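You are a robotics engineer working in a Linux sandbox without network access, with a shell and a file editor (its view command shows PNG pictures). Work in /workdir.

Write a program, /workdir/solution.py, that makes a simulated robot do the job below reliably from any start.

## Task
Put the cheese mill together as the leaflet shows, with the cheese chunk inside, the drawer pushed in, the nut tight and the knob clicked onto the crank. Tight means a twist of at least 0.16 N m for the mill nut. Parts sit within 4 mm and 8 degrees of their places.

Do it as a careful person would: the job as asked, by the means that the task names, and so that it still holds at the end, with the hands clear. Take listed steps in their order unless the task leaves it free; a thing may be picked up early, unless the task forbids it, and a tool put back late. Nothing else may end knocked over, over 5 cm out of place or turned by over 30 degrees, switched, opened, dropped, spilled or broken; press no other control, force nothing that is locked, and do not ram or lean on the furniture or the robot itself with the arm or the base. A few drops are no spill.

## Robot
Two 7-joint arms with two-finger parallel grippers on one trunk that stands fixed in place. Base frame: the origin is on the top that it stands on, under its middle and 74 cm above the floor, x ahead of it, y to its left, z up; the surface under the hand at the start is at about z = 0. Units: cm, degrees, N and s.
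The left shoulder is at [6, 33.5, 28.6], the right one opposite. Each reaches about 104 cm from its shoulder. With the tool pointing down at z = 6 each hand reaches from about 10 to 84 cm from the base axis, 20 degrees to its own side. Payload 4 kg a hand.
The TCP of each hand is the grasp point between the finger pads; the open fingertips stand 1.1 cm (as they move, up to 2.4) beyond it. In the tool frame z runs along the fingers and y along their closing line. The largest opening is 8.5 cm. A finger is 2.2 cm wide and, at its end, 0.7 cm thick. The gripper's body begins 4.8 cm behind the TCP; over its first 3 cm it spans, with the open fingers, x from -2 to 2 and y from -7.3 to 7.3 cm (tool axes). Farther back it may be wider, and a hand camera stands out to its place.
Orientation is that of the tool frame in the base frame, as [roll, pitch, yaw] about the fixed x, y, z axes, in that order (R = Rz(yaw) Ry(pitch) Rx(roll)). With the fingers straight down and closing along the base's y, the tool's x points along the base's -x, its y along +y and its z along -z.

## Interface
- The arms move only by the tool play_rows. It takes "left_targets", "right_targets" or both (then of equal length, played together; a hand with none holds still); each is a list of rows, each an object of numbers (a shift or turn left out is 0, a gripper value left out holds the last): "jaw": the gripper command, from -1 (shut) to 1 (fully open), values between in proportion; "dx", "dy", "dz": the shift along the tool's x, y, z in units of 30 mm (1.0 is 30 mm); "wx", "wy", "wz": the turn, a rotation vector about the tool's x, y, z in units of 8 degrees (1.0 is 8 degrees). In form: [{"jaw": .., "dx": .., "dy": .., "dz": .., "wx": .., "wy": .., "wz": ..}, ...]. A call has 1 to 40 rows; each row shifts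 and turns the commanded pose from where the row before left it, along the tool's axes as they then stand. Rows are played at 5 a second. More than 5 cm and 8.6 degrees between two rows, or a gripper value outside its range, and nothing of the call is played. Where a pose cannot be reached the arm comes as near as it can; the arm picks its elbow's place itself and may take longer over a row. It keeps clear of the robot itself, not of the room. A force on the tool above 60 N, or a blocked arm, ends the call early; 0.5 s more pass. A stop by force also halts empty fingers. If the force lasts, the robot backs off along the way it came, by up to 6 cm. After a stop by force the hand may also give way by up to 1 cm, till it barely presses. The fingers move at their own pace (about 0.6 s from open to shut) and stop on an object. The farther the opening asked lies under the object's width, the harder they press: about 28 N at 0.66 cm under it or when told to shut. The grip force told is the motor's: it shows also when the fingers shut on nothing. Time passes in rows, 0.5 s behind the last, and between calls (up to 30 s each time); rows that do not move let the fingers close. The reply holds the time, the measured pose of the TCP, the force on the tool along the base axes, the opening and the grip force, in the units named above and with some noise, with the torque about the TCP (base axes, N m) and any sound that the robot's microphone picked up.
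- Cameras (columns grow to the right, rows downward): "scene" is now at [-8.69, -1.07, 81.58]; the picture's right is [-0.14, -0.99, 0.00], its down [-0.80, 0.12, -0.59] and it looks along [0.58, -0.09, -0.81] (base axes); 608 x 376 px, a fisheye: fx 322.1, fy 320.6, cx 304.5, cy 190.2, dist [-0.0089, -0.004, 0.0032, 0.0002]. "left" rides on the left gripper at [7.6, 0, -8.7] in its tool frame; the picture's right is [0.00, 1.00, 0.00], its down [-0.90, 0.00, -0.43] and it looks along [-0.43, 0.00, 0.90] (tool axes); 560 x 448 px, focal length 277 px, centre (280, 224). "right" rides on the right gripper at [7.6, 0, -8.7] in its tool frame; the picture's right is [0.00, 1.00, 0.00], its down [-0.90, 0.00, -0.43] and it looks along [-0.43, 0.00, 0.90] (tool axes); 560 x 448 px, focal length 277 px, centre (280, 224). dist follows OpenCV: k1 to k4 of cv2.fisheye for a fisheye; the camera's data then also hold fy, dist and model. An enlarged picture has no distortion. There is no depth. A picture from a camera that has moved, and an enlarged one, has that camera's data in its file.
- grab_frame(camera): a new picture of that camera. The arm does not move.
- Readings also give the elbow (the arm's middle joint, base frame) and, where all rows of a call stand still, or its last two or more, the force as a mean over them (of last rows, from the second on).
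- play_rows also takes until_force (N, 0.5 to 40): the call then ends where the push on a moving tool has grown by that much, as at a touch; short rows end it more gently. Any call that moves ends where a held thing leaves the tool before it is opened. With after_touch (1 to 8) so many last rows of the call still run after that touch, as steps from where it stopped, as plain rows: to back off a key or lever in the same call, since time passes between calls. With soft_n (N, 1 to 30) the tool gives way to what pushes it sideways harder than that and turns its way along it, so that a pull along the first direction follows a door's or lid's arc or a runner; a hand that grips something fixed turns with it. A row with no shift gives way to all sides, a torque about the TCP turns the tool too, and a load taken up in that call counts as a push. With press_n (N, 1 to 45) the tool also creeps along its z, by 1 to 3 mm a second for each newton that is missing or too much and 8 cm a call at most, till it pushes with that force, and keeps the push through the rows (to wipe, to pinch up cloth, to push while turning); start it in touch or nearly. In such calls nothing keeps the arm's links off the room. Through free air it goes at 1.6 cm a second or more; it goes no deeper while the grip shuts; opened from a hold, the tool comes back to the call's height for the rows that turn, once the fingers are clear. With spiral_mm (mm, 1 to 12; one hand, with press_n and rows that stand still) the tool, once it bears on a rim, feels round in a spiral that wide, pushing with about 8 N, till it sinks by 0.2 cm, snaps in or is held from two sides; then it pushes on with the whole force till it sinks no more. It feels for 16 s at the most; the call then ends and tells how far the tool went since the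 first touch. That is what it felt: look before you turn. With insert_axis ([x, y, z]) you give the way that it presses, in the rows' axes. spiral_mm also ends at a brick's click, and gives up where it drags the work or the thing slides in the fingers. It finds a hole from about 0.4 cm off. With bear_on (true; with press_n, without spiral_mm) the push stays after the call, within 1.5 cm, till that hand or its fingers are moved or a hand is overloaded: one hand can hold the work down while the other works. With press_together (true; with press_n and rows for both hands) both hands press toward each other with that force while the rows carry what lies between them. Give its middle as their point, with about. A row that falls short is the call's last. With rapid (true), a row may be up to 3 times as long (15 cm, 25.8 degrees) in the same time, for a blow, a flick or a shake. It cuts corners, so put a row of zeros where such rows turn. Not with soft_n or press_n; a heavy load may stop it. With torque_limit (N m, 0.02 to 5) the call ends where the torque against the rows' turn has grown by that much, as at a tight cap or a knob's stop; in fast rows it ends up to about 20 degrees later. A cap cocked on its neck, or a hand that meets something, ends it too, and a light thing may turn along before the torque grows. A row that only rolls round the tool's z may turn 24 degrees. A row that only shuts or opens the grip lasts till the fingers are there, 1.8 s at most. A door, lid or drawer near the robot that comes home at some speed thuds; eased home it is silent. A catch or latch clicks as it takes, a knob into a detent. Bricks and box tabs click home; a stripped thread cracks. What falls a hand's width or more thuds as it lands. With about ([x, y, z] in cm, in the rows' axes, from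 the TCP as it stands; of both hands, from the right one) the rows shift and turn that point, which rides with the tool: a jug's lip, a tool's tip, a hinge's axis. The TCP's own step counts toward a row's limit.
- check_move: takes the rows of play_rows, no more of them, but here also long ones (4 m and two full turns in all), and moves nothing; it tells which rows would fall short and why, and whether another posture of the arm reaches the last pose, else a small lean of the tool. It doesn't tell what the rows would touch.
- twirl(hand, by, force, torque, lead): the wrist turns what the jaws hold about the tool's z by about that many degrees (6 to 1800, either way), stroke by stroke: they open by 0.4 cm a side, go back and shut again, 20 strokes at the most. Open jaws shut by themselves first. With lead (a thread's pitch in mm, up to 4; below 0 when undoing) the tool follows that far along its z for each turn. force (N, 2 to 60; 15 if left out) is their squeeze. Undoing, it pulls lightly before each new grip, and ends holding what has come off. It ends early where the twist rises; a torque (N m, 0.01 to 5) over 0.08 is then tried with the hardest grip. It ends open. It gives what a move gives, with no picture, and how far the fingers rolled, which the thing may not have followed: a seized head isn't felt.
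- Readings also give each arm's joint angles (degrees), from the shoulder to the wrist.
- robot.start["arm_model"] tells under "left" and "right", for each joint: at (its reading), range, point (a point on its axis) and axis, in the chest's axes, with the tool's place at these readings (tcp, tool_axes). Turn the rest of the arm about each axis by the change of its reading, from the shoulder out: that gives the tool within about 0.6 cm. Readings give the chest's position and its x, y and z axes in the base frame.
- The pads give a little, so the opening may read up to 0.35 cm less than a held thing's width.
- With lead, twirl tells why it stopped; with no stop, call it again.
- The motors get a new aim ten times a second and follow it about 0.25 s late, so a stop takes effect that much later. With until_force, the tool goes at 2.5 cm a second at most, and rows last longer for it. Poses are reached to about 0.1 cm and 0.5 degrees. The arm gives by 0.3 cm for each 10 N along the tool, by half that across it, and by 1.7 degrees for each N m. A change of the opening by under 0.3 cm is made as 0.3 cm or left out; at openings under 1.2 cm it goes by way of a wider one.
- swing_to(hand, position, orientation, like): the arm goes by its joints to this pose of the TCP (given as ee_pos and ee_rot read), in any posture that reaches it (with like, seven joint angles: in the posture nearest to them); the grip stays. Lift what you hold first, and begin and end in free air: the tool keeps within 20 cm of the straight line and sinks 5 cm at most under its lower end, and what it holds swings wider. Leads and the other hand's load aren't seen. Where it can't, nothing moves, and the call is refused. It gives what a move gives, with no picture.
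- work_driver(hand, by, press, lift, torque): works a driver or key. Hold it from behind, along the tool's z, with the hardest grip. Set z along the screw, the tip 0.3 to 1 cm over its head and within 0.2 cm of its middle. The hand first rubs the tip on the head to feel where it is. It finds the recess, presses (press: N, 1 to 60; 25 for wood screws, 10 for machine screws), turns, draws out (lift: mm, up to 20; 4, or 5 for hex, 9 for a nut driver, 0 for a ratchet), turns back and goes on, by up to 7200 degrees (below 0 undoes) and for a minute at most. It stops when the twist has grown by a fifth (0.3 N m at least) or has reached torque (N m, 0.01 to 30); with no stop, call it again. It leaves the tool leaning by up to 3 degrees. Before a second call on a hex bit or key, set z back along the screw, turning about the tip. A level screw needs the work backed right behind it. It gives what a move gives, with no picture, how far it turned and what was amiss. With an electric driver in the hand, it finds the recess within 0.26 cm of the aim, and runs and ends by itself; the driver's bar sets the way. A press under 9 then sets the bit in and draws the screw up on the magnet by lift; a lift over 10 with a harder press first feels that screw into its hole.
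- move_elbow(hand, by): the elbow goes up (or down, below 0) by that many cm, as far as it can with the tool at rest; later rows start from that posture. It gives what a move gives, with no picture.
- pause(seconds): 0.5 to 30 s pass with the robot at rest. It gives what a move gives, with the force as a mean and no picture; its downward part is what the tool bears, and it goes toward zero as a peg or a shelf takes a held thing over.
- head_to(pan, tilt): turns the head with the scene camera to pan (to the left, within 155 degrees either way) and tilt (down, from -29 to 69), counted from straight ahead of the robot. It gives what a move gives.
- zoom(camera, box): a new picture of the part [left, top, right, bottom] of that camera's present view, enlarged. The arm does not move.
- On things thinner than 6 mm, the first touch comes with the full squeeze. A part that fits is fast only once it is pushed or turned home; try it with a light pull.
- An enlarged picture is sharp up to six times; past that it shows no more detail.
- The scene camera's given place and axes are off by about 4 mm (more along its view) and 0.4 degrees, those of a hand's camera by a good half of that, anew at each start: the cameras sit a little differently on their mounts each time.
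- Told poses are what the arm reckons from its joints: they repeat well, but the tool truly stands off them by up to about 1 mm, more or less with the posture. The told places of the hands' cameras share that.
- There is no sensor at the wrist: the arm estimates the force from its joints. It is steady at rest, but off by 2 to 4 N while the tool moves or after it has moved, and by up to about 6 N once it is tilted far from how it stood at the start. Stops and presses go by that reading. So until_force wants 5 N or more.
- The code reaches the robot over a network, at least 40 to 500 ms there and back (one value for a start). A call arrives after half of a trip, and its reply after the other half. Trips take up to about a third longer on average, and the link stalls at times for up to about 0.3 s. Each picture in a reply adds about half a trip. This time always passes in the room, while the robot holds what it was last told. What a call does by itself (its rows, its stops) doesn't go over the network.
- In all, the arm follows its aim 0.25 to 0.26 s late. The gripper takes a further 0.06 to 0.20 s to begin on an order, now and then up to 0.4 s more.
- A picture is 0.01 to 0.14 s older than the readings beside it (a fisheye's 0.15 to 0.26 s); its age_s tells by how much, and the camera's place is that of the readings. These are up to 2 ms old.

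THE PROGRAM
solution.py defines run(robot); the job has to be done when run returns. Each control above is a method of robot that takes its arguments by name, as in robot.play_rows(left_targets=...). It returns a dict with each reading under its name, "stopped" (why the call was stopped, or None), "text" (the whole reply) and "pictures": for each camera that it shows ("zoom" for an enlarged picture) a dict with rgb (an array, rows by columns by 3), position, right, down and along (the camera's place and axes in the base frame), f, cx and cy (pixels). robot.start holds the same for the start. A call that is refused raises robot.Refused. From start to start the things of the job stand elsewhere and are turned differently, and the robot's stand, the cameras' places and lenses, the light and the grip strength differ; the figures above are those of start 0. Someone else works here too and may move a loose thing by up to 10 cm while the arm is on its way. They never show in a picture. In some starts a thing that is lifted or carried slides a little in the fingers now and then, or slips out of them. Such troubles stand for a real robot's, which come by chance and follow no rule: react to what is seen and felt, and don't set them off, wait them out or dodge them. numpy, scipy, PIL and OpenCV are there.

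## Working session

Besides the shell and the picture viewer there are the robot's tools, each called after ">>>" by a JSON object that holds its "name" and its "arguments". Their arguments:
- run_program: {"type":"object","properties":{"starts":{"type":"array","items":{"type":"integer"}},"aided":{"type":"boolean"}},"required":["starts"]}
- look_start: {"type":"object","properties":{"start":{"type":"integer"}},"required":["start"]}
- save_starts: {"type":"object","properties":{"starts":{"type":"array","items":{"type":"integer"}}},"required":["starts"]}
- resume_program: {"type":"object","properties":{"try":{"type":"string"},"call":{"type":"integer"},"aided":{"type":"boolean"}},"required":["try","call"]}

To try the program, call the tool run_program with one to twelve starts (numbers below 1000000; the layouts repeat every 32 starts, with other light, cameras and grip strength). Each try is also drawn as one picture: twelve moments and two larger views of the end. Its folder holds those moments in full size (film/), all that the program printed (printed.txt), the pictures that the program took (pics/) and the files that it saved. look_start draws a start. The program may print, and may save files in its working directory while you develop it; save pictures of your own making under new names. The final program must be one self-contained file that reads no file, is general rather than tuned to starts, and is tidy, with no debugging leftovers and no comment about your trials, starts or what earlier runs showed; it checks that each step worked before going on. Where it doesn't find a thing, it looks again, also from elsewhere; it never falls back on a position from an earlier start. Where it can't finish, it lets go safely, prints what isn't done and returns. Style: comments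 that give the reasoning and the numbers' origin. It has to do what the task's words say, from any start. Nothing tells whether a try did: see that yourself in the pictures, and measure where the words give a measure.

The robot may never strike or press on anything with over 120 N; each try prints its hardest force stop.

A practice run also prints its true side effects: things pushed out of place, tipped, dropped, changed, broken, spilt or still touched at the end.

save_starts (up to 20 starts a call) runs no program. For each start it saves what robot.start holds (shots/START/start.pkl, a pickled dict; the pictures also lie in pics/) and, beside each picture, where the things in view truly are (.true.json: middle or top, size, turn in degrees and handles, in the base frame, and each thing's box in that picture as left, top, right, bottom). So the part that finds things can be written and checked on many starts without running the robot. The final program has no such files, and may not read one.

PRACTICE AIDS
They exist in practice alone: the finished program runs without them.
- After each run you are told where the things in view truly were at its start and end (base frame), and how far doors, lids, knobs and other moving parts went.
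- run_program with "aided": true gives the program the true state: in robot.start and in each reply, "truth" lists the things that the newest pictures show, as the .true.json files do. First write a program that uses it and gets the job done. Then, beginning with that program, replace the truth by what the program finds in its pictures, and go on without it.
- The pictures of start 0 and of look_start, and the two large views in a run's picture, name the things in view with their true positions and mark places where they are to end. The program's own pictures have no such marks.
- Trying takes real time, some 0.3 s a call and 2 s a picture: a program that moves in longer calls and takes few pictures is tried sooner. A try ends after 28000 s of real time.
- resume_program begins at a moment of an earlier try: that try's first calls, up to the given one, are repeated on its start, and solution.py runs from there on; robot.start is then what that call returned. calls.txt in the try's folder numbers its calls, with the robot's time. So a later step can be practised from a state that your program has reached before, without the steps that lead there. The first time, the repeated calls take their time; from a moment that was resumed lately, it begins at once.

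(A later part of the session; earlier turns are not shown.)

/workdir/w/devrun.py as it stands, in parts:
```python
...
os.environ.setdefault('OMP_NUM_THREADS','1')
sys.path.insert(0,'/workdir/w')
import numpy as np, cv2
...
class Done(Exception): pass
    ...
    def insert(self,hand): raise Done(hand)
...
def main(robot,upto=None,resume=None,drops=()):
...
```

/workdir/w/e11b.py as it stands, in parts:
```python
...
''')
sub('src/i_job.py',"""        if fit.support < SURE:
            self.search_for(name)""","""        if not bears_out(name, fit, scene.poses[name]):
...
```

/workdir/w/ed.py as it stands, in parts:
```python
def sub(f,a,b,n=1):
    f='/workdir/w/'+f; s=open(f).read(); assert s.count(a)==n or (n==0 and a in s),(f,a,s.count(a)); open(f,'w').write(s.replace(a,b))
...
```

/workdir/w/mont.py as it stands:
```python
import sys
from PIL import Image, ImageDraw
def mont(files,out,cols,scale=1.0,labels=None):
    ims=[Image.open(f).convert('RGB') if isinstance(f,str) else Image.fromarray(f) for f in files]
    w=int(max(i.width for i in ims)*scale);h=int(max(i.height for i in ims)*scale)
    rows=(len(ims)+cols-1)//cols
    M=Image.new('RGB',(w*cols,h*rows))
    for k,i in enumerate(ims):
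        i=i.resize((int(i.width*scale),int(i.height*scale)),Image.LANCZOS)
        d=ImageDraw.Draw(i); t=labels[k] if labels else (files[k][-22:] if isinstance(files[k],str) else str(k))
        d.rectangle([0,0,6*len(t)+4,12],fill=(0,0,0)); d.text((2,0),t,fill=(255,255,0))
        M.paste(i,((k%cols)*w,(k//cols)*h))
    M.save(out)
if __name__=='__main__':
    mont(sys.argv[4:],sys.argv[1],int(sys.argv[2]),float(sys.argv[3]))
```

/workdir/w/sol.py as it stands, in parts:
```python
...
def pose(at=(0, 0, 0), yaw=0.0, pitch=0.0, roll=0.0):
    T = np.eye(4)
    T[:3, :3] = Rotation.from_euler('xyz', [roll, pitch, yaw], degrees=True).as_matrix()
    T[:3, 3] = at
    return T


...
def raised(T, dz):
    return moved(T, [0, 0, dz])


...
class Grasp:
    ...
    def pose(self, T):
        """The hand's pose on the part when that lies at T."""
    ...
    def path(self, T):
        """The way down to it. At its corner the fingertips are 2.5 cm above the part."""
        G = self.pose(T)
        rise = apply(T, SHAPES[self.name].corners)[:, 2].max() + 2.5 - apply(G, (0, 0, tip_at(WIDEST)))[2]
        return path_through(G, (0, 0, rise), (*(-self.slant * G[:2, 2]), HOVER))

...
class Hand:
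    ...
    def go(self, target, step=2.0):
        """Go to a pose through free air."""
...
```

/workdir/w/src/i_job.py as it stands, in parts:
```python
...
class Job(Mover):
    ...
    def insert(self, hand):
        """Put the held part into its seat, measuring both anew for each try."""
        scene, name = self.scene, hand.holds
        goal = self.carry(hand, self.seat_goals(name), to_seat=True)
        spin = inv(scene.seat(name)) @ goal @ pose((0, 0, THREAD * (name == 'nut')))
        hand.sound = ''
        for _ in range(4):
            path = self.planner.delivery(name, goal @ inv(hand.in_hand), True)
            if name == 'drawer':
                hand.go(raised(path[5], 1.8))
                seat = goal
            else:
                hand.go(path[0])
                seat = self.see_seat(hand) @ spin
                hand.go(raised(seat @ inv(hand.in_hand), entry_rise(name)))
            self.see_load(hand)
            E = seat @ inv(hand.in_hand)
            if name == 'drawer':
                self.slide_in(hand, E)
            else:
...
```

```bash
cd /workdir/w && cat > /tmp/e3.py <<'EOF'
import sys; sys.path.insert(0,'/workdir/w')
from ed import sub, between
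sub('src/i_job.py', '''                hand.go(raised(path[5], 1.8))
                seat = goal
''', '''                # The slot takes it from 1 degree nose up to 4 degrees nose down; aim between these.
                hand.go(raised(path[5], 1.8))
                seat = goal @ pose(pitch=-1.5)
''')
EOF
python3 /tmp/e3.py && sh build.sh && python3 -c "import sol" && cd .. && cat > solution.py <<'EOF'
import sys
sys.path.insert(0,'/workdir/w')
import devrun
def run(robot):
    devrun.main(robot)
EOF
cat w/src/d_find.py w/src/e_arm.py
```

```text
# ---------------------------------------------------------------------- finding the things

# Colours as ranges of log(red / green), log(blue / green) and log(green), each less the
# table's value in the same picture, which takes out the light and the camera's colour cast.
STEEL = ((0.08, 0.27), (0.07, 0.35), (-0.6, 2))
BLACK = ((0.05, 0.27), (0.06, 0.35), (-3, -0.45))
BROWN = ((0.22, 0.62), (-0.25, 0.2), (-3, -0.2))
BRASS = ((0.1, 0.55), (-1.5, -0.3), (-1.2, 2))
PALE = ((0.1, 0.45), (-0.5, 0.05), (-0.8, 2))
RED = ((0.6, 3), (-0.4, 0.5), (-3, 2))
PINK = ((0.35, 3), (0.05, 0.5), (-0.6, 2))
GLASS = ((-0.08, 0.09), (0.06, 0.2), (-1, 1))
WOOD = ((0.2, 0.65), (-0.6, -0.05), (-1.2, 1))
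PAPER = ((0.06, 0.27), (0.08, 0.27), (0.1, 2))
COLOURS = {'drawer': [BROWN, BRASS], 'disc': [STEEL], 'cheese': [PALE], 'barrel': [GLASS],
           'plate': [BLACK], 'lid': [RED, PINK], 'crank': [STEEL], 'nut': [BRASS, PALE],
           'knob': [BROWN], 'mill': [WOOD, STEEL], 'leaflet': [PAPER]}


def least_colour(name):
    """How well a thing's colour has to fill its silhouette; upright, the glass hardly tints the table."""
    return 0.12 if name == 'barrel' else 0.3


def log_colours(rgb):
    L = np.log(cv2.GaussianBlur(rgb.astype(np.float32), (0, 0), 0.7) + 6)
    return np.stack([L[..., 0] - L[..., 1], L[..., 2] - L[..., 1], L[..., 1]], -1)


def table_mask(colours):
    """The table is the only large green surface; a colour cast trades red for blue, so the
    sum of the two ratios tells green under any light."""
    smooth = cv2.blur(colours, (5, 5))
    green = (smooth[..., 0] + smooth[..., 1] < -0.2) & (smooth[..., 0] < 0.0) & (smooth[..., 2] > 3.8)
    return cv2.morphologyEx(green.astype(np.uint8), cv2.MORPH_OPEN, np.ones((7, 7))) > 0


class Table:
    """The table's top as a rectangle."""

    def __init__(self, views):
        points = []
        for view in views:
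            mask = table_mask(log_colours(view.rgb))
            _, labels, stats, _ = cv2.connectedComponentsWithStats(mask.astype(np.uint8))
            large = np.flatnonzero(stats[1:, cv2.CC_STAT_AREA] > 0.01 * mask.size) + 1
            v, u = np.nonzero(np.isin(labels, large))
            points.append(view.on_level(np.c_[u, v][::7], 0)[:, :2])
        points = np.vstack(points).astype(np.float32)
        if len(points) < 500:
            raise Trouble('the table is not in view')
        (x, y), size, angle = cv2.minAreaRect(points)
        self.pose, self.half = pose((x, y, 0), angle), np.array(size) / 2

    def margin(self, point):
        """How far inside the edge a point lies."""
        return (self.half - np.abs(apply(inv(self.pose), point)[..., :2])).min(-1)

    def bears(self, point):
        """Whether a thing's middle is over the top, whose edge is only known to a centimetre."""
        return self.margin(point) > 1.5

    def wall_behind(self, leaflet):
        """The wall runs along the table's edge at the leaflet's back."""
        sides = [self.pose @ pose(yaw=90 * k) @ pose((self.half[k % 2], 0, 0)) for k in range(4)]
        return Shape(block(0, 20, -150, 150, -5, 150)), min(sides, key=lambda T: T[:3, 0] @ leaflet[:3, 0])


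class Finder:
    """Looks for things in a wide picture: by colour, then by outline, then by edges."""

    def __init__(self, view, table, known=()):
        self.view, self.table, self.known = view, table, list(known)
        self.colours = log_colours(view.rgb)
        green = table_mask(self.colours)
        if green.mean() > 0.01:
            self.colours -= np.median(self.colours[green], 0)
        self.green = green.astype(np.float32)
        covered = np.zeros(green.shape, np.uint8)
        for shape, T in view.blockers + self.known:
            covered |= view.silhouette(shape, T)
        self.free = 1 - covered.astype(np.float32)

    def likeness(self, name, pixels):
        colours = self.colours
        if name == 'barrel':
            # The glass shifts the table's colour less than shade does: compare with what is near.
            near = cv2.GaussianBlur(colours * self.green[..., None], (0, 0), pixels)
            near /= cv2.GaussianBlur(self.green, (0, 0), pixels)[..., None] + 1e-3
            colours = cv2.blur(colours - near, (3, 3))
        ranges = np.array(COLOURS[name], np.float32)[:, None, None]
        outside = np.maximum(ranges[..., 0] - colours, colours - ranges[..., 1]) / [0.05, 0.05, 0.2]
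        return (1 - outside.max(-1).clip(0, 1)).max(0).astype(np.float32) * self.free

    def seeds(self, like, pixels, count):
        """The places where the colour stands out most from its surroundings, at the thing's size."""
        response = cv2.GaussianBlur(like, (0, 0), pixels / 2.5) - cv2.GaussianBlur(like, (0, 0), pixels)
        size = 2 * int(pixels / 2) + 3
        v, u = np.nonzero((response >= cv2.dilate(response, np.ones((size, size)))) & (response > 0.02))
        uv = np.c_[u, v][np.argsort(-response[v, u])]
        return uv[self.table.margin(self.view.on_level(uv, 0)) > -pixels / 6][:count]

    def match(self, like, shape, T, slack):
        """Shift T, by up to `slack`, to where the colour fills its silhouette and stops at its rim."""
        middle = apply(T, shape.middle)
        centre, scale = self.view.project(middle), self.view.scale(middle)
        edge = int(slack * scale)
        side = int(2.8 * shape.radius * scale + 12) + 2 * edge
        corner = np.round(centre - side / 2).astype(int)
        if side > 3 * self.view.size.max():
            return -1.0, T
        shrink = min(1.0, 70 / (side - 2 * edge))
        M = np.array([[shrink, 0, -corner[0] * shrink], [0, shrink, -corner[1] * shrink]])
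        size = (int(side * shrink),) * 2
        colour, free = (cv2.warpAffine(a, M, size) for a in (like, self.free))
        inner = self.view.silhouette(shape, T, corner + edge, (side - 2 * edge,) * 2)
        inner = cv2.resize(inner, None, fx=shrink, fy=shrink, interpolation=cv2.INTER_NEAREST)
        rim = cv2.dilate(inner, np.ones((9, 9))) - cv2.dilate(inner, np.ones((3, 3)))
        if not rim.any():
            return -1.0, T

        def mean(mask):
            total, shown = (cv2.matchTemplate(a, mask.astype(np.float32), cv2.TM_CCORR)
                            for a in (colour, free))
            return total / np.maximum(shown, 0.7 * mask.sum())

        _, score, _, at = cv2.minMaxLoc(mean(inner) - 0.7 * mean(rim))
        spot = self.view.on_level(centre + np.array(at) / shrink - edge, middle[2])
        return score, moved(T, spot - middle)

    def find(self, name, shape, rests, count=6):
        """Likely places of a thing as (score, pose), the best first. 1 is a perfect score."""
        view = self.view
        pixels = shape.radius * view.scale(view.on_level(view.size / 2, 0))
        like = self.likeness(name, pixels)
        found, slack = [], 0.6 * shape.radius
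        for seed, (rest, period) in itertools.product(self.seeds(like, pixels, count), rests):
            middle = apply(rest, shape.middle)
            at = view.on_level(seed, middle[2]) - [0, 0, middle[2]]
            tries = [self.match(like, shape, pose(at, yaw) @ moved(rest, -middle * [1, 1, 0]), slack)
                     for yaw in np.arange(0, max(period, 1), 12)]
            tries.sort(key=lambda t: -t[0])
            other_way = [t for t in tries if gap_between(t[1], tries[0][1])[1] > 120]
            for _, T in tries[:1] + other_way[:1]:
                score, T = self.match(like, shape, T, slack)
                if score < least_colour(name):
                    continue
                turns = (-6, 0, 6) if period else (0,)
                T = search(view, shape, T, max(0.15 * shape.radius, 0.4), turns, self.known, keep=1)[0]
                fit = refine([view], shape, T, looseness(T), max(0.3, shape.radius / 20), self.known)
                if fit.seen > 0.35 and self.table.bears(apply(fit.pose, shape.middle)):
                    weight = 0.15 if name == 'barrel' else 0.5
                    found.append((score ** weight * fit.support, fit.pose))
        return sorted(found, key=lambda f: -f[0])


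def attitudes(name):
    """Lists of poses: each of a part's rests at every 15 degrees of turn, and last all else that
    it can lean in, 20 degrees apart."""
    rests = [[pose(yaw=yaw) @ R for yaw in range(0, max(period_of(name, R), 1), 15)] for R in RESTS[name]]
    return rests + [[pose(yaw=yaw) @ resting(name, pitch, 0, spin)
                     for pitch in range(15, 90 if name in REVERSIBLE else 180, 20)
                     for yaw in np.linspace(0, 360, int(18 * np.sin(np.radians(pitch)) + 2), endpoint=False)
                     for spin in range(0, PERIOD.get(name, 1), 20)]]


def crossing(eyes, points):
    """The point nearest to the sight lines from the eyes through the points, and how far they miss
    it. Where the lines leave its height open, it keeps that of the points."""
    across_lines = [np.eye(3) - np.outer(d, d) for d in unit(np.subtract(points, eyes))]
    point = np.linalg.solve(sum(across_lines) + np.diag([0, 0, 0.01]),
                            sum(A @ eye for A, eye in zip(across_lines, eyes)) + [0, 0, 0.01 * points[0][2]])
    return point, max(np.linalg.norm(A @ (point - eye)) for A, eye in zip(across_lines, eyes))


def fit_fallen(views, name, near, table, others):
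    """Fit a part that lies within 3 cm of a point, at rest or leaning on something, in close
    views; or None. Its silhouettes pick out the likely attitudes, and its edges decide between them."""
    shape, finders = SHAPES[name], [Finder(view, table, others) for view in views]
    # Close up, glare bleaches a part, so all that is neither table nor a known thing counts, too.
    likes = [np.maximum(finder.likeness(name, shape.radius * finder.view.scale(near)),
                        0.7 * finder.free * (1 - finder.green)) for finder in finders]

    def matched(T, slack):
        scores, shifted = zip(*(finder.match(like, shape, T, slack) for finder, like in zip(finders, likes)))
        point, miss = crossing([view.eye for view in views], [middle_of(name, U) for U in shifted])
        T = moved(T, point - middle_of(name, T))
        return np.mean(scores) - 0.2 * miss - 0.1 * abs(lowest(name, T)), T

    def is_possible(fit):
        """It has its colour, and it is neither inside the table or another thing, nor in the air."""
        low, gap = lowest(name, fit.pose), min(s.distance(U, apply(fit.pose, shape.points)).min() for s, U in others)
        return (low > -0.4 and gap > -0.8 and min(low, gap) < 0.5 and fit.seen > 0.4
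                and table.bears(middle_of(name, fit.pose)) and matched(fit.pose, 0.1)[0] > least_colour(name))

    *rests, leaning = (sorted((matched(moved(R, near * [1, 1, 0]), 3) for R in group), key=lambda s: -s[0])
                       for group in attitudes(name))
    fits = []
    for _, T in leaning[:20] + [start for group in rests for start in group[:3]]:
        loose = looseness(T, height=1, tip=15, turn=15)
        fit = refine(views, shape, refine(views, shape, T, loose, 0.8, others).pose, loose, 0.3, others)
        rest = settled(name, fit.pose, rests_like(name, fit.pose)[0])
        at_rest = refine(views, shape, rest, looseness(rest, tip=1), 0.3, others)
        fits.append(at_rest if at_rest.support > fit.support - 0.05 else fit)
    best = likeliest(filter(is_possible, fits))
    if best:
        # Views from different postures disagree by about 1 mm, which must not count against it.
        loose = looseness(best.pose, level=0.1, tip=1, turn=1)
        best.support = np.mean([refine([view], shape, best.pose, loose, 0.2, others).support for view in views])
    return best


# ---------------------------------------------------------------------- the arm's geometry

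WIDEST = 8.5
# Folded up and back, an arm is above 65 cm, out of the head's view and of the other arm's way.
# Its elbow is turned a little inward, as a wall may stand right beside the shoulder.
PARKED = np.array([-4, -25, -11, 75, 0, 75, 0.0])


def tip_at(opening):
    """How far the fingertips stand beyond the TCP; they swing forward as they shut."""
    return np.interp(opening, [0, 1.6, 4.2, 7.4, WIDEST], [2.4, 2.35, 2.1, 1.4, 1.05])


def hand_balls(opening):
    """Balls (x, y, z, radius) in the tool frame that cover gripper, camera and wrist."""
    y, z = opening / 2, tip_at(opening)
    pad = [(x, y + 0.4, z - 0.42, 0.42) for x in (-0.72, 0, 0.72)]
    pad += [(x, y + 0.7, z - back, 0.7) for x in (-0.45, 0.45) for back in (1.2, 2.2, 3.2)]
    links = [ball for x in (-1.1, 1.1) for ball in ((x, y + 0.9, z - 4.4, 0.9), (x, y / 2 + 1.1, z - 6.5, 1))]
    links += [(0, y + 2, z - 5, 1.5), (0, y / 2 + 3.6, z - 7.3, 1.5), (0, 5.5, -8, 1.7)]
    half = np.array(pad + links + [(0, 1.8, -6.9, 2), (0, 2.3, -9, 2.4), (5.2, 2.3, -15, 2.9)])
    body = [(0, 0, -6.7, 2), (0, 0, -11.5, 4.2), (0, 0, -15.5, 4.9), (0, 0, -20, 5.2), (0, 0, -25, 5.4),
            (0, 0, -31, 6.3)]
    fittings = [(7.8, 0, -9.9, 2.1), (5.2, 0, -11.3, 1.1), (-4.2, 0, -9.4, 2), (-4.2, 0, -11, 2)]
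    return np.vstack([half, half * [1, -1, 1, 1], body, fittings])


def load_balls(name, in_hand):
    """Balls in the tool frame along the edges of a held part."""
    points = SHAPES[name].points
    points = apply(in_hand, points[::1 + len(points) // 50])
    return np.c_[points, np.full(len(points), 0.3)]


def placed(balls, poses):
    """The balls at each of an array of poses."""
    centres = balls[:, :3] @ np.swapaxes(poses[..., :3, :3], -1, -2) + poses[..., None, :3, 3]
    return np.concatenate([centres, np.broadcast_to(balls[:, 3:], centres[..., :1].shape)], -1)


def finger_shape(opening):
    """What the gripper hides from its own camera, in the tool frame."""
    y, z = opening / 2, tip_at(opening)
    finger = [block(-1.18, 1.18, y - 0.08, y + 1.4, z - 3.8, z + 0.08), block(-2, 2, y, y + 3.2, -8, z - 3.6)]
    other = [block(*np.c_[s.low, s.high].ravel(), at=pose(yaw=180)) for s in finger]
    return Shape(*finger, *other, block(-1.9, 1.9, -5, 5, -9, -4.8))


def rod(a, b, radius):
    """A cylinder from a to b as a shape with its pose."""
    length, along = np.linalg.norm(b - a), unit(b - a)
    return (Shape(turned((radius, -0.7 * radius), (radius, length + 0.7 * radius))),
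            pose(a, bearing(along), np.degrees(np.arccos(along[2]))))


class Arm:
    """Kinematics from the robot's own arm model, for many postures at once."""

    def __init__(self, model, chest):
        self.zero, self.range = np.array(model['at']), np.array(model['range'])
        self.points = apply(chest, model['point'])
        self.axes = unit(np.array(model['axis'])) @ chest[:3, :3].T
        self.skews = np.array([np.cross(np.eye(3), a) for a in self.axes])
        self.tool = np.eye(4)
        self.tool[:3] = np.c_[np.transpose(model['tool_axes']), model['tcp']]
        self.tool = chest @ self.tool

    def forward(self, q):
        """Tool poses, and each joint's point and axis."""
        R, t = np.tile(np.eye(3), (len(q), 1, 1)), np.zeros((len(q), 3))
        points, axes = [], []
        for angle, point, axis, K in zip(np.radians(q - self.zero).T, self.points, self.axes, self.skews):
            points.append(R @ point + t)
            axes.append(R @ axis)
            angle = angle[:, None, None]
            R = R @ (np.eye(3) + np.sin(angle) * K + (1 - np.cos(angle)) * (K @ K))
            t = points[-1] - R @ point
        T = np.tile(np.eye(4), (len(q), 1, 1))
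        T[:, :3, :3], T[:, :3, 3] = R, t
        return T @ self.tool, np.stack(points, 1), np.stack(axes, 1)

    def pose_at(self, q):
        return self.forward(q[None])[0][0]

    def approach(self, q, targets, rounds):
        """Least joint motion toward the targets, which is also how the robot follows rows.
        Gives the postures and their misses; a radian counts as 30 cm, the hand's length."""
        for _ in range(rounds):
            T, points, axes = self.forward(q)
            sine = np.cross(T[:, :3, :3], targets[:, :3, :3], axis=1).sum(2) / 2
            cosine = ((T[:, :3, :3] * targets[:, :3, :3]).sum((1, 2)) - 1) / 2
            turn = unit(sine) * np.arctan2(np.linalg.norm(sine, axis=1), cosine)[:, None]
            miss = np.c_[targets[:, :3, 3] - T[:, :3, 3], 30 * turn][..., None]
            J = np.concatenate([np.cross(axes, T[:, None, :3, 3] - points), 30 * axes], 2)
            step = np.degrees(J @ np.linalg.solve(np.swapaxes(J, 1, 2) @ J + np.eye(6), miss))[..., 0]
            q = q + step * np.minimum(1, 35 / np.abs(step).max(1, keepdims=True).clip(1e-9))
        return q, np.linalg.norm(miss, axis=(1, 2))

    def postures(self, targets):
        """Postures that reach the targets, with several elbow swivels and both bends of the
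        wrist. Gives each one's target number and joint angles."""
        out = targets[:, :3, 3] - 31 * targets[:, :3, 2] - self.points[1]
        near = np.flatnonzero(np.linalg.norm(out, axis=1) < 73)     # upper arm 42, forearm 31.5
        index, swivel = np.repeat(near, 5), np.tile([-70, -35, 0, 35, 70], len(near))
        q = np.tile([0, 30, 0, 85, 0, 60, 0.0], (len(index), 1))
        q[:, 0] = bearing(out[index].T) * self.axes[0, 2] + swivel / 2
        q[:, 2] = swivel
        q, _ = self.approach(q, targets[index], 16)
        index, q = np.tile(index, 2), np.vstack([q, q * [1, 1, 1, 1, 1, -1, 1] + [0, 0, 0, 0, 180, 0, 180]])
        q, miss = self.approach(q, targets[index], 4)
        q = wrap(q)
        good = (miss < 0.1) & (self.slack(q).min(1) > 0) & (q[:, 1] > -60)
        return index[good], q[good]

    def slack(self, q):
        """Degrees left to each joint's nearer limit."""
        return np.minimum(q - self.range[:, 0], self.range[:, 1] - q)

    def strain(self, q):
        """A cost for postures near a limit, with a straight wrist or elbow (where rows turn the
        joints fast), or far swivelled."""
        tight = np.c_[self.slack(q) / 25, np.abs(q[:, 5]) / 25, q[:, 3] / 35]
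        return ((1 - tight).clip(0) ** 2).sum(1) * 2 + np.abs(q[:, [2, 4, 6]]) @ [0.003, 0.003, 0.001]

    def spine(self, q):
        """Tool poses, and points along hand (4), forearm (5) and upper arm (6) from the TCP back."""
        T, points, _ = self.forward(q)
        ends = [T[:, :3, 3] - 4 * T[:, :3, 2], points[:, 5], points[:, 3], points[:, 1]]
        parts = [np.linspace(a, b, n, endpoint=False, axis=1) for a, b, n in zip(ends, ends[1:], (4, 5, 6))]
        return T, np.concatenate(parts, 1)

    def links(self, q):
        """The arm above its foot as shapes with poses."""
        T, points, _ = self.forward(q[None])
        ends = [*points[0, [1, 3, 5]], T[0, :3, 3] - 4 * T[0, :3, 2]]
        return [rod(a, b, radius) for a, b, radius in zip(ends, ends[1:], (5.2, 5.2, 8))]
```

>>> {"name": "run_program", "arguments": {"starts": [42,46,50,37,39,40], "aided": true}}

```text
start 42: the program ran to its end; ended at 1015 s after 452 calls; force stops 0; side effects: none; picture: runs/037_start42/film.png
truly, at the start (base frame, cm): mill drawer middle [62.7, 13.4, 1.7], turned 42.0 degrees; grating disc middle [100.6, -6.5, 0.8], turned 87.0 degrees; cheese chunk middle [74.0, -12.3, 1.7], turned -47.0 degrees; mill barrel middle [75.7, 2.5, 3.5], turned 165.0 degrees; press plate middle [43.4, 6.7, 3.3], turned 129.0 degrees; mill lid middle [31.1, -7.5, 1.3], turned -82.0 degrees; mill crank middle [43.6, -10.9, 0.9], turned 6.0 degrees; crank knob middle [31.2, 13.8, 1.3], turned -135.0 degrees; mill nut middle [48.1, -2.8, 0.7], turned 126.0 degrees; leaflet middle [60.7, -30.8, 13.3], turned -177.0 degrees
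truly, at the end (base frame, cm): mill drawer middle [60.0, -1.5, 2.7], turned -180.0 degrees; grating disc middle [60.0, -3.0, 6.6], turned 57.0 degrees; cheese chunk middle [58.1, -3.0, 7.7], turned -179.0 degrees; mill barrel middle [60.0, -3.1, 9.5], turned 164.0 degrees; press plate middle [60.0, -3.0, 12.7], turned 122.0 degrees; mill lid middle [60.0, -3.0, 13.7], turned -81.0 degrees; mill crank middle [56.7, -3.1, 15.9], turned -179.0 degrees; crank knob middle [52.8, -3.2, 17.0], turned 153.0 degrees; mill nut middle [60.0, -3.0, 16.8], turned -162.0 degrees
Trying again: the drawer stopped 1.5 cm short of its seat.

start 46: the program ran to its end; ended at 855 s after 400 calls; force stops 0; side effects: none; picture: runs/037_start46/film.png
truly, at the start (base frame, cm): mill drawer middle [21.1, 34.4, 1.7], turned -157.0 degrees; grating disc middle [45.1, 35.0, 0.8], turned -29.0 degrees; cheese chunk middle [11.9, 3.7, 1.7], turned -178.0 degrees; mill barrel middle [26.0, 19.6, 3.5], turned -70.0 degrees; press plate middle [32.7, -32.8, 3.3], turned 8.0 degrees; mill lid middle [11.6, -6.7, 1.3], turned -37.0 degrees; mill crank middle [18.6, -27.1, 0.9], turned 172.0 degrees; crank knob middle [32.1, -25.7, 1.3], turned 71.0 degrees; mill nut middle [2.3, -11.6, 0.7], turned -59.0 degrees; leaflet middle [53.4, 4.7, 13.3], turned -89.0 degrees
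truly, at the end (base frame, cm): mill drawer middle [26.5, 0.0, 2.7], turned -90.0 degrees; grating disc middle [28.0, 0.0, 6.6], turned -74.0 degrees; cheese chunk middle [28.0, -2.1, 7.7], turned -90.0 degrees; mill barrel middle [28.0, 0.0, 9.5], turned -129.0 degrees; press plate middle [28.0, 0.0, 12.7], turned 90.0 degrees; mill lid middle [28.0, 0.0, 13.7], turned -112.0 degrees; mill crank middle [28.0, -3.4, 15.9], turned -91.0 degrees; crank knob middle [27.9, -7.3, 17.0], turned 43.0 degrees; mill nut middle [28.0, 0.0, 16.8], turned -14.0 degrees

start 50: the program ran to its end; ended at 939 s after 409 calls; force stops 0; side effects: none; picture: runs/037_start50/film.png
truly, at the start (base frame, cm): mill drawer middle [73.2, 12.0, 1.7], turned -118.0 degrees; grating disc middle [96.1, 3.2, 0.8], turned -15.0 degrees; cheese chunk middle [71.2, -0.3, 1.7], turned 10.0 degrees; mill barrel middle [81.8, -5.1, 3.5], turned -90.0 degrees; press plate middle [60.7, 13.9, 3.3], turned 13.0 degrees; mill lid middle [36.9, 18.8, 1.3], turned -111.0 degrees; mill crank middle [40.8, 7.9, 0.9], turned 147.0 degrees; crank knob middle [37.1, -1.8, 1.3], turned 176.0 degrees; mill nut middle [25.9, -15.9, 0.7], turned -57.0 degrees; leaflet middle [54.7, -26.5, 13.3], turned -176.0 degrees
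truly, at the end (base frame, cm): mill drawer middle [60.0, -1.5, 2.7], turned -180.0 degrees; grating disc middle [60.0, -3.0, 6.6], turned 15.0 degrees; mill barrel middle [60.0, -2.9, 9.5], turned -105.0 degrees; press plate middle [60.0, -3.0, 12.7], turned -60.0 degrees; mill lid middle [59.9, -2.9, 13.7], turned -125.0 degrees; mill crank middle [56.7, -3.0, 15.9], turned 179.0 degrees; crank knob middle [52.7, -3.0, 17.0], turned -167.0 degrees; mill nut middle [60.0, -3.0, 16.8], turned -27.0 degrees

start 37: the program ran to its end; ended at 913 s after 420 calls; force stops 0; side effects: none; picture: runs/037_start37/film.png
truly, at the start (base frame, cm): mill drawer middle [19.9, 2.4, 1.7], turned -36.0 degrees; grating disc middle [24.9, 22.3, 0.8], turned 119.0 degrees; cheese chunk middle [38.3, -12.3, 1.7], turned -158.0 degrees; mill barrel middle [31.9, -0.1, 3.5], turned -128.0 degrees; press plate middle [38.7, -37.8, 3.3], turned -93.0 degrees; mill lid middle [29.4, -50.8, 1.3], turned -34.0 degrees; mill crank middle [1.2, -15.2, 0.9], turned 97.0 degrees; crank knob middle [12.0, -20.3, 1.3], turned 155.0 degrees; mill nut middle [28.5, -28.6, 0.7], turned 106.0 degrees; leaflet middle [55.2, -11.4, 13.3], turned -90.0 degrees
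truly, at the end (base frame, cm): mill drawer middle [26.5, -14.9, 2.7], turned -90.0 degrees; grating disc middle [28.0, -15.0, 6.6], turned 114.0 degrees; cheese chunk middle [28.0, -17.0, 7.7], turned -90.0 degrees; mill barrel middle [28.0, -15.0, 9.5], turned 172.0 degrees; press plate middle [28.0, -15.0, 12.7], turned -30.0 degrees; mill lid middle [28.0, -15.0, 13.7], turned 42.0 degrees; mill crank middle [28.0, -18.4, 15.9], turned -90.0 degrees; crank knob middle [28.0, -22.3, 17.0], turned 11.0 degrees; mill nut middle [28.0, -15.0, 16.8], turned 107.0 degrees

start 39: the program ran to its end; ended at 909 s after 382 calls; force stops 0; side effects: none; picture: runs/037_start39/film.png
truly, at the start (base frame, cm): mill drawer middle [14.1, 9.0, 1.7], turned 75.0 degrees; grating disc middle [38.0, 22.8, 0.8], turned 13.0 degrees; cheese chunk middle [12.7, 20.5, 1.7], turned -146.0 degrees; mill barrel middle [35.9, 33.4, 3.5], turned -164.0 degrees; press plate middle [28.1, -11.5, 3.3], turned -155.0 degrees; mill lid middle [37.0, -22.8, 1.3], turned 38.0 degrees; mill crank middle [37.1, 13.4, 0.9], turned 171.0 degrees; crank knob middle [4.1, -16.7, 1.3], turned -81.0 degrees; mill nut middle [25.0, -20.6, 0.7], turned 45.0 degrees
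truly, at the end (base frame, cm): mill drawer middle [31.5, 0.0, 2.7], turned -90.0 degrees; grating disc middle [33.0, 0.0, 6.6], turned 36.0 degrees; cheese chunk middle [33.0, -2.0, 7.7], turned -90.0 degrees; mill barrel middle [33.0, 0.0, 9.5], turned -148.0 degrees; press plate middle [33.0, 0.0, 12.7], turned 149.0 degrees; mill lid middle [32.9, 0.0, 13.7], turned 38.0 degrees; mill crank middle [33.0, -3.4, 15.9], turned -91.0 degrees; crank knob middle [32.9, -7.3, 17.0], turned -8.0 degrees; mill nut middle [33.0, 0.0, 16.8], turned 60.0 degrees

start 40: the program ran to its end; ended at 1324 s after 638 calls; force stops 0; side effects: none; picture: runs/037_start40/film.png
truly, at the start (base frame, cm): mill drawer middle [54.7, 19.3, 1.7], turned -160.0 degrees; grating disc middle [64.7, 16.7, 0.8], turned 88.0 degrees; cheese chunk middle [65.0, -14.6, 1.7], turned 166.0 degrees; mill barrel middle [76.5, -7.9, 3.5], turned -11.0 degrees; press plate middle [26.0, -14.9, 3.3], turned -147.0 degrees; mill lid middle [38.3, 14.2, 1.3], turned -33.0 degrees; mill crank middle [44.0, -5.7, 0.9], turned -173.0 degrees; crank knob middle [36.1, -13.0, 1.3], turned 5.0 degrees; mill nut middle [46.3, -14.5, 0.7], turned 137.0 degrees; leaflet middle [60.7, -30.7, 13.3], turned 177.0 degrees
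truly, at the end (base frame, cm): grating disc middle [60.0, -3.0, 6.6], turned 68.0 degrees; cheese chunk middle [58.0, -2.9, 7.7], turned -180.0 degrees; mill barrel middle [60.1, -3.0, 9.5], turned 4.0 degrees; press plate middle [60.1, -3.0, 12.7], turned -122.0 degrees; mill lid middle [60.1, -2.9, 13.7], turned -2.0 degrees; mill crank middle [56.7, -2.9, 15.9], turned 178.0 degrees; crank knob middle [52.8, -2.8, 16.9], turned -135.0 degrees; mill nut middle [60.0, -3.0, 16.8], turned 158.0 degrees
Trying again: the drawer stopped 1.6 cm short of its seat.
Trying again: the drawer stopped 1.5 cm short of its seat.
Trying again: the drawer slipped out of the fingers.
Trying again: the drawer slipped out of the fingers.
Trying again: the drawer stopped 1.5 cm short of its seat.
Trying again: the drawer slipped out of the fingers.
Trying again: the disc slipped out of the fingers.
```

```bash
cd /workdir && for d in runs/037_start40 runs/037_start42; do echo $d; grep -E "mount" $d/log.txt | cut -c1-140; awk '/> insert/{f=1} f&&/push_drawer/{exit} f' $d/log.txt | grep -E 'take|see_load|until_force.: 10|press_n|drawer left|Trouble' | sed -e 's/.insert_axis.*}//' -e 's/stopped in row.*//' | cut -c1-150 | head -70; done
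```

```text
runs/037_start40
   mount [-0.08 -0.37 -0.16 -0.11 0.01 0.01] mill [59.95 -2.92 0.00] [0.0 -0.1 90.0]
   mount [-0.25 -0.13 0.46 -0.15 -0.03 0.04] mill [60.09 -2.86 0.01] [-0.1 -0.2 90.1]
   fit30 see_load drawer sup 0.64 seen 0.52 [60.10 6.69 2.78] [-0.2 -0.5 90.2] moved [-0.00 -0.02 -0.02] 0.2deg err[-0.01 -0.01 0.06]
#91 t199 l 8r {'press_n': 7,  [60.17 6.60 3.51] [-179.8 -19.1 -90.1] F[0 -1 6] o5.81 
#92 t201 l 11r {'until_force': 10} [60.10 5.87 3.49] [-179.8 -18.5 -90.0] F[0 -1 -0] o5.81 
   fit31 see_load drawer sup 0.59 seen 0.34 [60.10 5.44 0.92] [-0.1 -1.5 89.6] moved [-0.00 0.00 -0.09] 0.7deg err[0.01 -0.08 -0.08]
drawer left [ 0.03  1.31 -0.02] 0.5
   fit32 see_load drawer sup 0.63 seen 0.53 [60.04 6.73 2.83] [-0.0 0.2 90.5] moved [-0.02 0.04 0.02] 0.3deg err[-0.07 0.05 -0.09]
#98 t208 l 8r {'press_n': 7,  [60.21 6.43 3.48] [-179.9 -18.3 -89.5] F[1 -2 6] o5.81 
#99 t210 l 10r {'until_force': 10} [60.27 6.07 3.50] [-179.9 -18.0 -89.3] F[0 1 1] o5.81 
   fit33 see_load drawer sup 0.62 seen 0.41 [60.27 5.63 0.92] [-0.1 -1.7 90.2] moved [0.02 -0.07 -0.03] 0.1deg err[-0.04 -0.10 -0.07]
drawer left [ 0.18  1.56 -0.08] 0.2
   fit34 see_load drawer sup 0.64 seen 0.57 [60.10 6.73 2.83] [-0.0 -0.5 90.2] moved [0.01 -0.00 0.00] 0.1deg err[-0.00 -0.07 0.02]
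#105 t216 l 8r {'press_n': 7,  [60.15 6.54 3.49] [-179.9 -18.3 -89.3] F[0 -1 5] o5.81 
#106 t218 l 10r {'until_force': 10} [60.24 6.03 3.47] [-180.0 -17.9 -88.9] F[-0 0 -1] o5.81 
   fit35 see_load drawer sup 0.59 seen 0.39 [60.24 5.65 0.89] [-0.2 -1.8 90.6] moved [-0.02 0.06 0.00] 0.1deg err[0.03 0.01 -0.10]
drawer left [ 0.18  1.44 -0.14] 0.5
   fit36 see_load drawer sup 0.56 seen 0.75 [60.02 6.70 2.22] [-0.1 2.9 91.0] moved [-0.01 -0.07 -0.63] 3.4deg err[-0.00 0.01 -0.05]
#113 t226 l 8r {'press_n': 7,  [60.23 6.31 4.08] [-179.9 -14.7 -89.5] F[1 -1 6] o5.81 
#114 t228 l 10r {'until_force': 10} [60.28 5.91 4.08] [-179.9 -14.3 -89.1] F[-2 0 -1] o5.81 
   fit37 see_load drawer sup 0.59 seen 0.57 [60.26 5.68 0.86] [-0.2 -2.1 90.4] moved [-0.01 0.00 0.02] 0.4deg err[-0.05 -0.07 -0.12]
drawer left [ 0.19  1.52 -0.18] 0.5
!! Trouble in insert : the drawer stopped 1.6 cm short of its seat
   fit38 see_load drawer sup 0.56 seen 0.73 [60.05 23.14 14.17] [0.1 -0.3 90.8] moved [0.06 -0.00 0.01] 0.7deg err[-0.06 -0.05 -0.05]
   fit39 see_load drawer sup 0.58 seen 0.71 [60.01 23.06 1.52] [-0.2 -0.4 90.0] moved [-0.03 0.00 0.04] 0.2deg err[0.00 -0.13 0.01]
> take drawer left w5.8 tilt 35 slant 0 seat True
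   fit46 see_load drawer sup 0.63 seen 0.44 [60.02 6.81 2.79] [0.0 -0.1 90.1] moved [0.05 -0.02 0.02] 0.1deg err[0.02 -0.07 -0.03]
#146 t275 l 8r {'press_n': 7,  [60.12 6.81 3.35] [-179.9 -33.6 -89.9] F[1 -1 6] o5.81 
#147 t277 l 10r {'until_force': 10} [60.12 6.13 3.34] [-180.0 -33.2 -89.7] F[-1 -2 -1] o5.81 
   fit47 see_load drawer sup 0.74 seen 0.36 [60.15 5.47 1.02] [0.1 0.7 90.4] moved [-0.02 0.01 0.05] 2.6deg err[0.05 0.01 -0.02]
drawer left [ 0.11  1.31 -0.06] 2.4
   fit48 see_load drawer sup 0.81 seen 0.42 [60.12 6.68 2.78] [0.2 -0.6 90.4] moved [0.01 -0.02 0.05] 0.1deg err[0.02 -0.02 -0.03]
#154 t285 l 8r {'press_n': 7,  [60.06 6.68 3.35] [-179.9 -30.6 -89.8] F[-2 -0 6] o5.81 
#155 t287 l 10r {'until_force': 10} [60.09 6.00 3.33] [-179.9 -30.2 -89.7] F[1 -1 0] o5.81 
   fit49 see_load drawer sup 0.72 seen 0.36 [60.12 5.43 1.02] [0.2 0.8 90.5] moved [-0.02 -0.01 -0.00] 3.0deg err[0.01 -0.03 -0.01]
drawer left [ 0.06  1.28 -0.  ] 2.5
   fit50 see_load drawer sup 0.78 seen 0.43 [60.06 6.73 2.81] [-0.1 -0.6 90.5] moved [0.02 -0.02 -0.01] 0.1deg err[0.04 -0.07 -0.00]
#161 t294 l 8r {'press_n': 7,  [60.08 6.63 3.34] [-179.8 -27.5 -89.7] F[0 -1 6] o5.81 
#162 t296 l 11r {'until_force': 10} [60.04 5.81 3.33] [-179.8 -27.1 -89.7] F[-0 -2 -0] o5.81 
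   fit51 see_load drawer sup 0.60 seen 0.34 [60.06 5.34 1.01] [0.1 0.4 90.5] moved [-0.02 -0.00 0.02] 2.8deg err[-0.04 -0.03 -0.02]
drawer left [ 0.02  1.18 -0.04] 2.2
   fit52 see_load drawer sup 0.72 seen 0.45 [60.04 6.64 2.83] [0.2 -0.6 90.5] moved [0.02 -0.01 0.02] 0.1deg err[0.03 -0.06 0.02]
#169 t304 l 8r {'press_n': 7,  [60.05 6.55 3.32] [-179.8 -24.6 -89.6] F[-0 0 5] o5.81 
#170 t307 l 11r {'until_force': 10} [60.17 5.95 3.31] [-179.8 -24.3 -89.3] F[1 0 0] o5.81 
   fit53 see_load drawer sup 0.60 seen 0.38 [60.18 5.61 0.96] [0.1 -2.4 90.5] moved [-0.02 0.03 -0.03] 0.3deg err[-0.02 -0.04 -0.02]
drawer left [ 0.14  1.42 -0.04] 0.8
!! Trouble in insert : the drawer stopped 1.5 cm short of its seat
!! Trouble in set_down : the drawer slipped out of the fingers
!! Trouble in back_off : the drawer slipped out of the fingers
> take drawer left w5.8 tilt 35 slant 0 seat True
> take drawer left w5.8 tilt 0 slant 0 seat True
> take drawer left w5.8 tilt 35 slant 0 seat True
!! Trouble in insert : the drawer slipped out of the fingers
> take drawer left w5.8 tilt 35 slant 0 seat True
   fit81 see_load drawer sup 0.77 seen 0.43 [59.99 6.73 2.96] [0.2 1.0 90.2] moved [-0.01 -0.08 0.21] 1.3deg err[-0.01 -0.02 0.02]
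#247 t495 l 8r {'press_n': 7,  [60.15 6.76 3.33] [-179.4 -33.2 -90.0] F[-1 1 6] o5.81 
#248 t497 l 10r {'until_force': 10} [60.16 6.30 3.33] [-179.4 -32.8 -89.8] F[1 -1 0] o5.81 
   fit82 see_load drawer sup 0.64 seen 0.38 [60.20 5.59 1.09] [0.4 -1.6 90.3] moved [0.04 -0.03 0.01] 0.2deg err[0.01 -0.03 0.09]
drawer left [0.09 1.49 0.04] 0.5
   fit83 see_load drawer sup 0.69 seen 0.42 [60.02 6.86 2.79] [0.1 -0.1 90.1] moved [-0.06 0.05 0.01] 0.4deg err[0.02 -0.02 0.07]
#255 t505 l 8r {'press_n': 7,  [60.05 6.76 3.32] [-179.6 -32.5 -89.3] F[-1 -0 7] o5.81 
#256 t507 l 10r {'until_force': 10} [60.17 6.27 3.29] [-179.7 -32.1 -89.0] F[0 -3 0] o5.81 
   fit84 see_load drawer sup 0.68 seen 0.36 [60.13 5.67 0.90] [0.9 -1.9 90.4] moved [-0.02 0.03 -0.15] 0.3deg err[-0.05 0.03 -0.09]
drawer left [0.09 1.49 0.02] 1.0
   fit85 see_load drawer sup 0.68 seen 0.42 [60.12 6.79 2.81] [0.7 -0.3 90.4] moved [0.05 0.01 -0.00] 0.1deg err[-0.07 0.00 -0.11]
#262 t514 l 8r {'press_n': 7,  [60.07 6.71 3.31] [-179.6 -32.0 -89.2] F[1 -1 6] o5.81 
#263 t516 l 10r {'until_force': 10} [60.12 6.24 3.30] [-179.2 -31.9 -89.2] F[1 -1 0] o5.81 
   fit86 see_load drawer sup 0.69 seen 0.36 [60.10 5.65 0.91] [0.5 -2.0 90.5] moved [-0.05 -0.01 0.00] 0.1deg err[0.01 0.01 -0.07]
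drawer left [ 0.09  1.5  -0.12] 0.8
   fit87 see_load drawer sup 0.70 seen 0.42 [60.11 6.73 2.82] [0.6 -0.4 90.5] moved [0.04 0.00 0.00] 0.1deg err[0.02 0.03 -0.09]
#269 t523 l 8r {'press_n': 7,  [60.06 6.75 3.30] [-179.6 -32.1 -89.2] F[-0 -1 5] o5.81 
#270 t525 l 11r {'until_force': 10} [60.15 6.24 3.28] [-179.7 -31.7 -88.7] F[0 -1 -2] o5.81 
runs/037_start42
   mount [0.15 -0.16 -0.15 0.01 -0.16 -0.11] mill [59.97 -2.93 -0.00] [0.0 -0.1 90.0]
   mount [-0.18 -0.23 -0.00 -0.08 0.13 0.08] mill [60.03 -2.95 0.00] [-0.1 -0.1 90.0]
   fit18 see_load drawer sup 0.56 seen 0.96 [59.99 6.55 2.81] [-0.1 0.0 90.0] moved [-0.02 -0.00 0.01] 0.2deg err[-0.01 0.07 -0.11]
#46 t131 l 8r {'press_n': 7,  [60.14 6.14 3.66] [180.0 -1.3 90.0] F[-1 2 6] o5.79 
#47 t133 l 10r {'until_force': 10} [60.03 5.58 3.58] [-179.9 -1.8 90.4] F[0 1 3] o5.79 
   fit19 see_load drawer sup 0.44 seen 0.91 [60.06 5.54 0.95] [0.1 -1.1 90.3] moved [0.05 0.08 0.03] 0.5deg err[-0.05 0.03 -0.05]
drawer left [-0.02  1.42 -0.1 ] 0.6
   fit20 see_load drawer sup 0.55 seen 0.96 [60.12 6.52 2.84] [-0.7 0.4 90.1] moved [-0.05 -0.09 -0.15] 0.8deg err[-0.10 0.05 -0.19]
#54 t142 l 8r {'press_n': 7,  [60.10 6.08 3.55] [-179.9 -2.7 90.0] F[-1 2 5] o5.79 
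#55 t144 l 10r {'until_force': 10} [60.05 5.56 3.54] [-179.9 -3.3 90.2] F[1 1 2] o5.79 
   fit21 see_load drawer sup 0.45 seen 0.91 [60.03 5.52 0.79] [-0.4 -1.6 90.2] moved [0.00 0.00 0.03] 0.5deg err[-0.08 -0.01 -0.20]
drawer left [-0.02  1.44 -0.26] 0.5
   fit22 see_load drawer sup 0.56 seen 0.96 [59.95 6.87 2.50] [0.1 0.8 90.1] moved [0.01 0.00 -0.01] 0.8deg err[-0.05 0.01 -0.14]
#61 t152 l 8r {'press_n': 7,  [60.17 6.06 3.55] [-179.8 -3.8 90.2] F[-2 3 6] o5.79 
#62 t154 l 11r {'until_force': 10} [60.19 5.70 3.54] [-179.7 -4.3 90.6] F[-1 2 -1] o5.79 
   fit23 see_load drawer sup 0.52 seen 0.96 [60.14 5.69 0.77] [-0.3 -1.8 90.5] moved [-0.03 -0.01 -0.01] 0.1deg err[-0.07 0.06 -0.22]
drawer left [ 0.13  1.65 -0.24] 0.6
   fit24 see_load drawer sup 0.52 seen 0.96 [60.10 6.67 2.79] [-0.2 -0.1 90.2] moved [0.05 0.01 0.00] 0.4deg err[-0.01 -0.02 -0.23]
#69 t163 l 8r {'press_n': 7,  [60.06 6.01 3.54] [-179.8 -4.2 91.0] F[-1 3 7] o5.79 
#70 t165 l 10r {'until_force': 10} [60.00 5.47 3.51] [-179.8 -4.7 91.1] F[0 1 -0] o5.79 
   fit25 see_load drawer sup 0.45 seen 0.91 [60.00 5.53 0.77] [-0.4 -1.8 91.0] moved [-0.01 0.04 0.03] 0.4deg err[-0.02 0.10 -0.22]
drawer left [-0.03  1.42 -0.28] 1.1
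!! Trouble in insert : the drawer stopped 1.5 cm short of its seat
   fit26 see_load drawer sup 0.59 seen 0.92 [67.56 22.03 14.10] [-0.0 0.4 44.7] moved [-0.06 -0.02 0.05] 0.4deg err[-0.10 0.06 -0.13]
   fit27 see_load drawer sup 0.61 seen 0.94 [67.69 21.99 1.53] [-0.4 0.2 44.8] moved [-0.01 0.02 0.01] 0.2deg err[-0.09 0.02 -0.10]
> take drawer left w5.8 tilt 0 slant 0 seat True
   fit32 see_load drawer sup 0.54 seen 0.92 [60.03 6.67 2.79] [-0.2 0.0 90.1] moved [-0.02 0.01 0.01] 0.2deg err[-0.08 -0.01 -0.13]
#103 t220 l 8r {'press_n': 7,  [60.12 6.06 3.49] [179.8 -1.2 89.7] F[0 2 6] o5.79 
#104 t223 l 10r {'until_force': 10} [59.95 4.21 3.43] [179.9 -1.5 89.8] F[0 5 4] o5.79 
drawer left [-0.1   0.08 -0.11] 0.2
```

```bash
cd /workdir && grep -h 'stopped in row' runs/037_start40/log.txt | head -2 | cut -c1-500; ls runs/037_start4[06]/fit*see_load_drawer.jpg runs/037_start39/fit*see_load_drawer.jpg | head -30 | tr '\n' ' '; python3 w/mont.py /tmp/m.png 4 0.7 runs/037_start40/fit030_see_load_drawer.jpg runs/037_start40/fit031_see_load_drawer.jpg runs/037_start40/fit046_see_load_drawer.jpg runs/037_start40/fit047_see_load_drawer.jpg runs/037_start42/fit018_see_load_drawer.jpg runs/037_start42/fit019_see_load_drawer.jpg $(ls runs/037_start46/fit*see_load_drawer.jpg | tail -1) $(ls runs/037_start39/fit*see_load_drawer.jpg | tail -1)
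```

```text
#92 t201 l 11r {'until_force': 10} [60.10 5.87 3.49] [-179.8 -18.5 -90.0] F[0 -1 -0] o5.81 stopped in row 8 (left hand): the force on the tool changed by as much as was asked; the commanded pose now lies on the row's line, as far along as the tool got
#99 t210 l 10r {'until_force': 10} [60.27 6.07 3.50] [-179.9 -18.0 -89.3] F[0 1 1] o5.81 stopped in row 6 (left hand): the force on the tool changed by as much as was asked; the commanded pose now lies on the row's line, as far along as the tool got
runs/037_start39/fit024_see_load_drawer.jpg runs/037_start40/fit030_see_load_drawer.jpg runs/037_start40/fit031_see_load_drawer.jpg runs/037_start40/fit032_see_load_drawer.jpg runs/037_start40/fit033_see_load_drawer.jpg runs/037_start40/fit034_see_load_drawer.jpg runs/037_start40/fit035_see_load_drawer.jpg runs/037_start40/fit036_see_load_drawer.jpg runs/037_start40/fit037_see_load_drawer.jpg runs/037_start40/fit038_see_load_drawer.jpg runs/037_start40/fit039_see_load_drawer.jpg runs/037_start40/fit046_see_load_drawer.jpg runs/037_start40/fit047_see_load_drawer.jpg runs/037_start40/fit048_see_load_drawer.jpg runs/037_start40/fit049_see_load_drawer.jpg runs/037_start40/fit050_see_load_drawer.jpg runs/037_start40/fit051_see_load_drawer.jpg runs/037_start40/fit052_see_load_drawer.jpg runs/037_start40/fit053_see_load_drawer.jpg runs/037_start40/fit081_see_load_drawer.jpg runs/037_start40/fit082_see_load_drawer.jpg runs/037_start40/fit083_see_load_drawer.jpg runs/037_start40/fit084_see_load_drawer.jpg runs/037_start40/fit085_see_load_drawer.jpg runs/037_start40/fit086_see_load_drawer.jpg runs/037_start40/fit087_see_load_drawer.jpg runs/037_start40/fit088_see_load_drawer.jpg runs/037_start40/fit093_see_load_drawer.jpg runs/037_start40/fit094_see_load_drawer.jpg runs/037_start40/fit099_see_load_drawer.jpg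 
```

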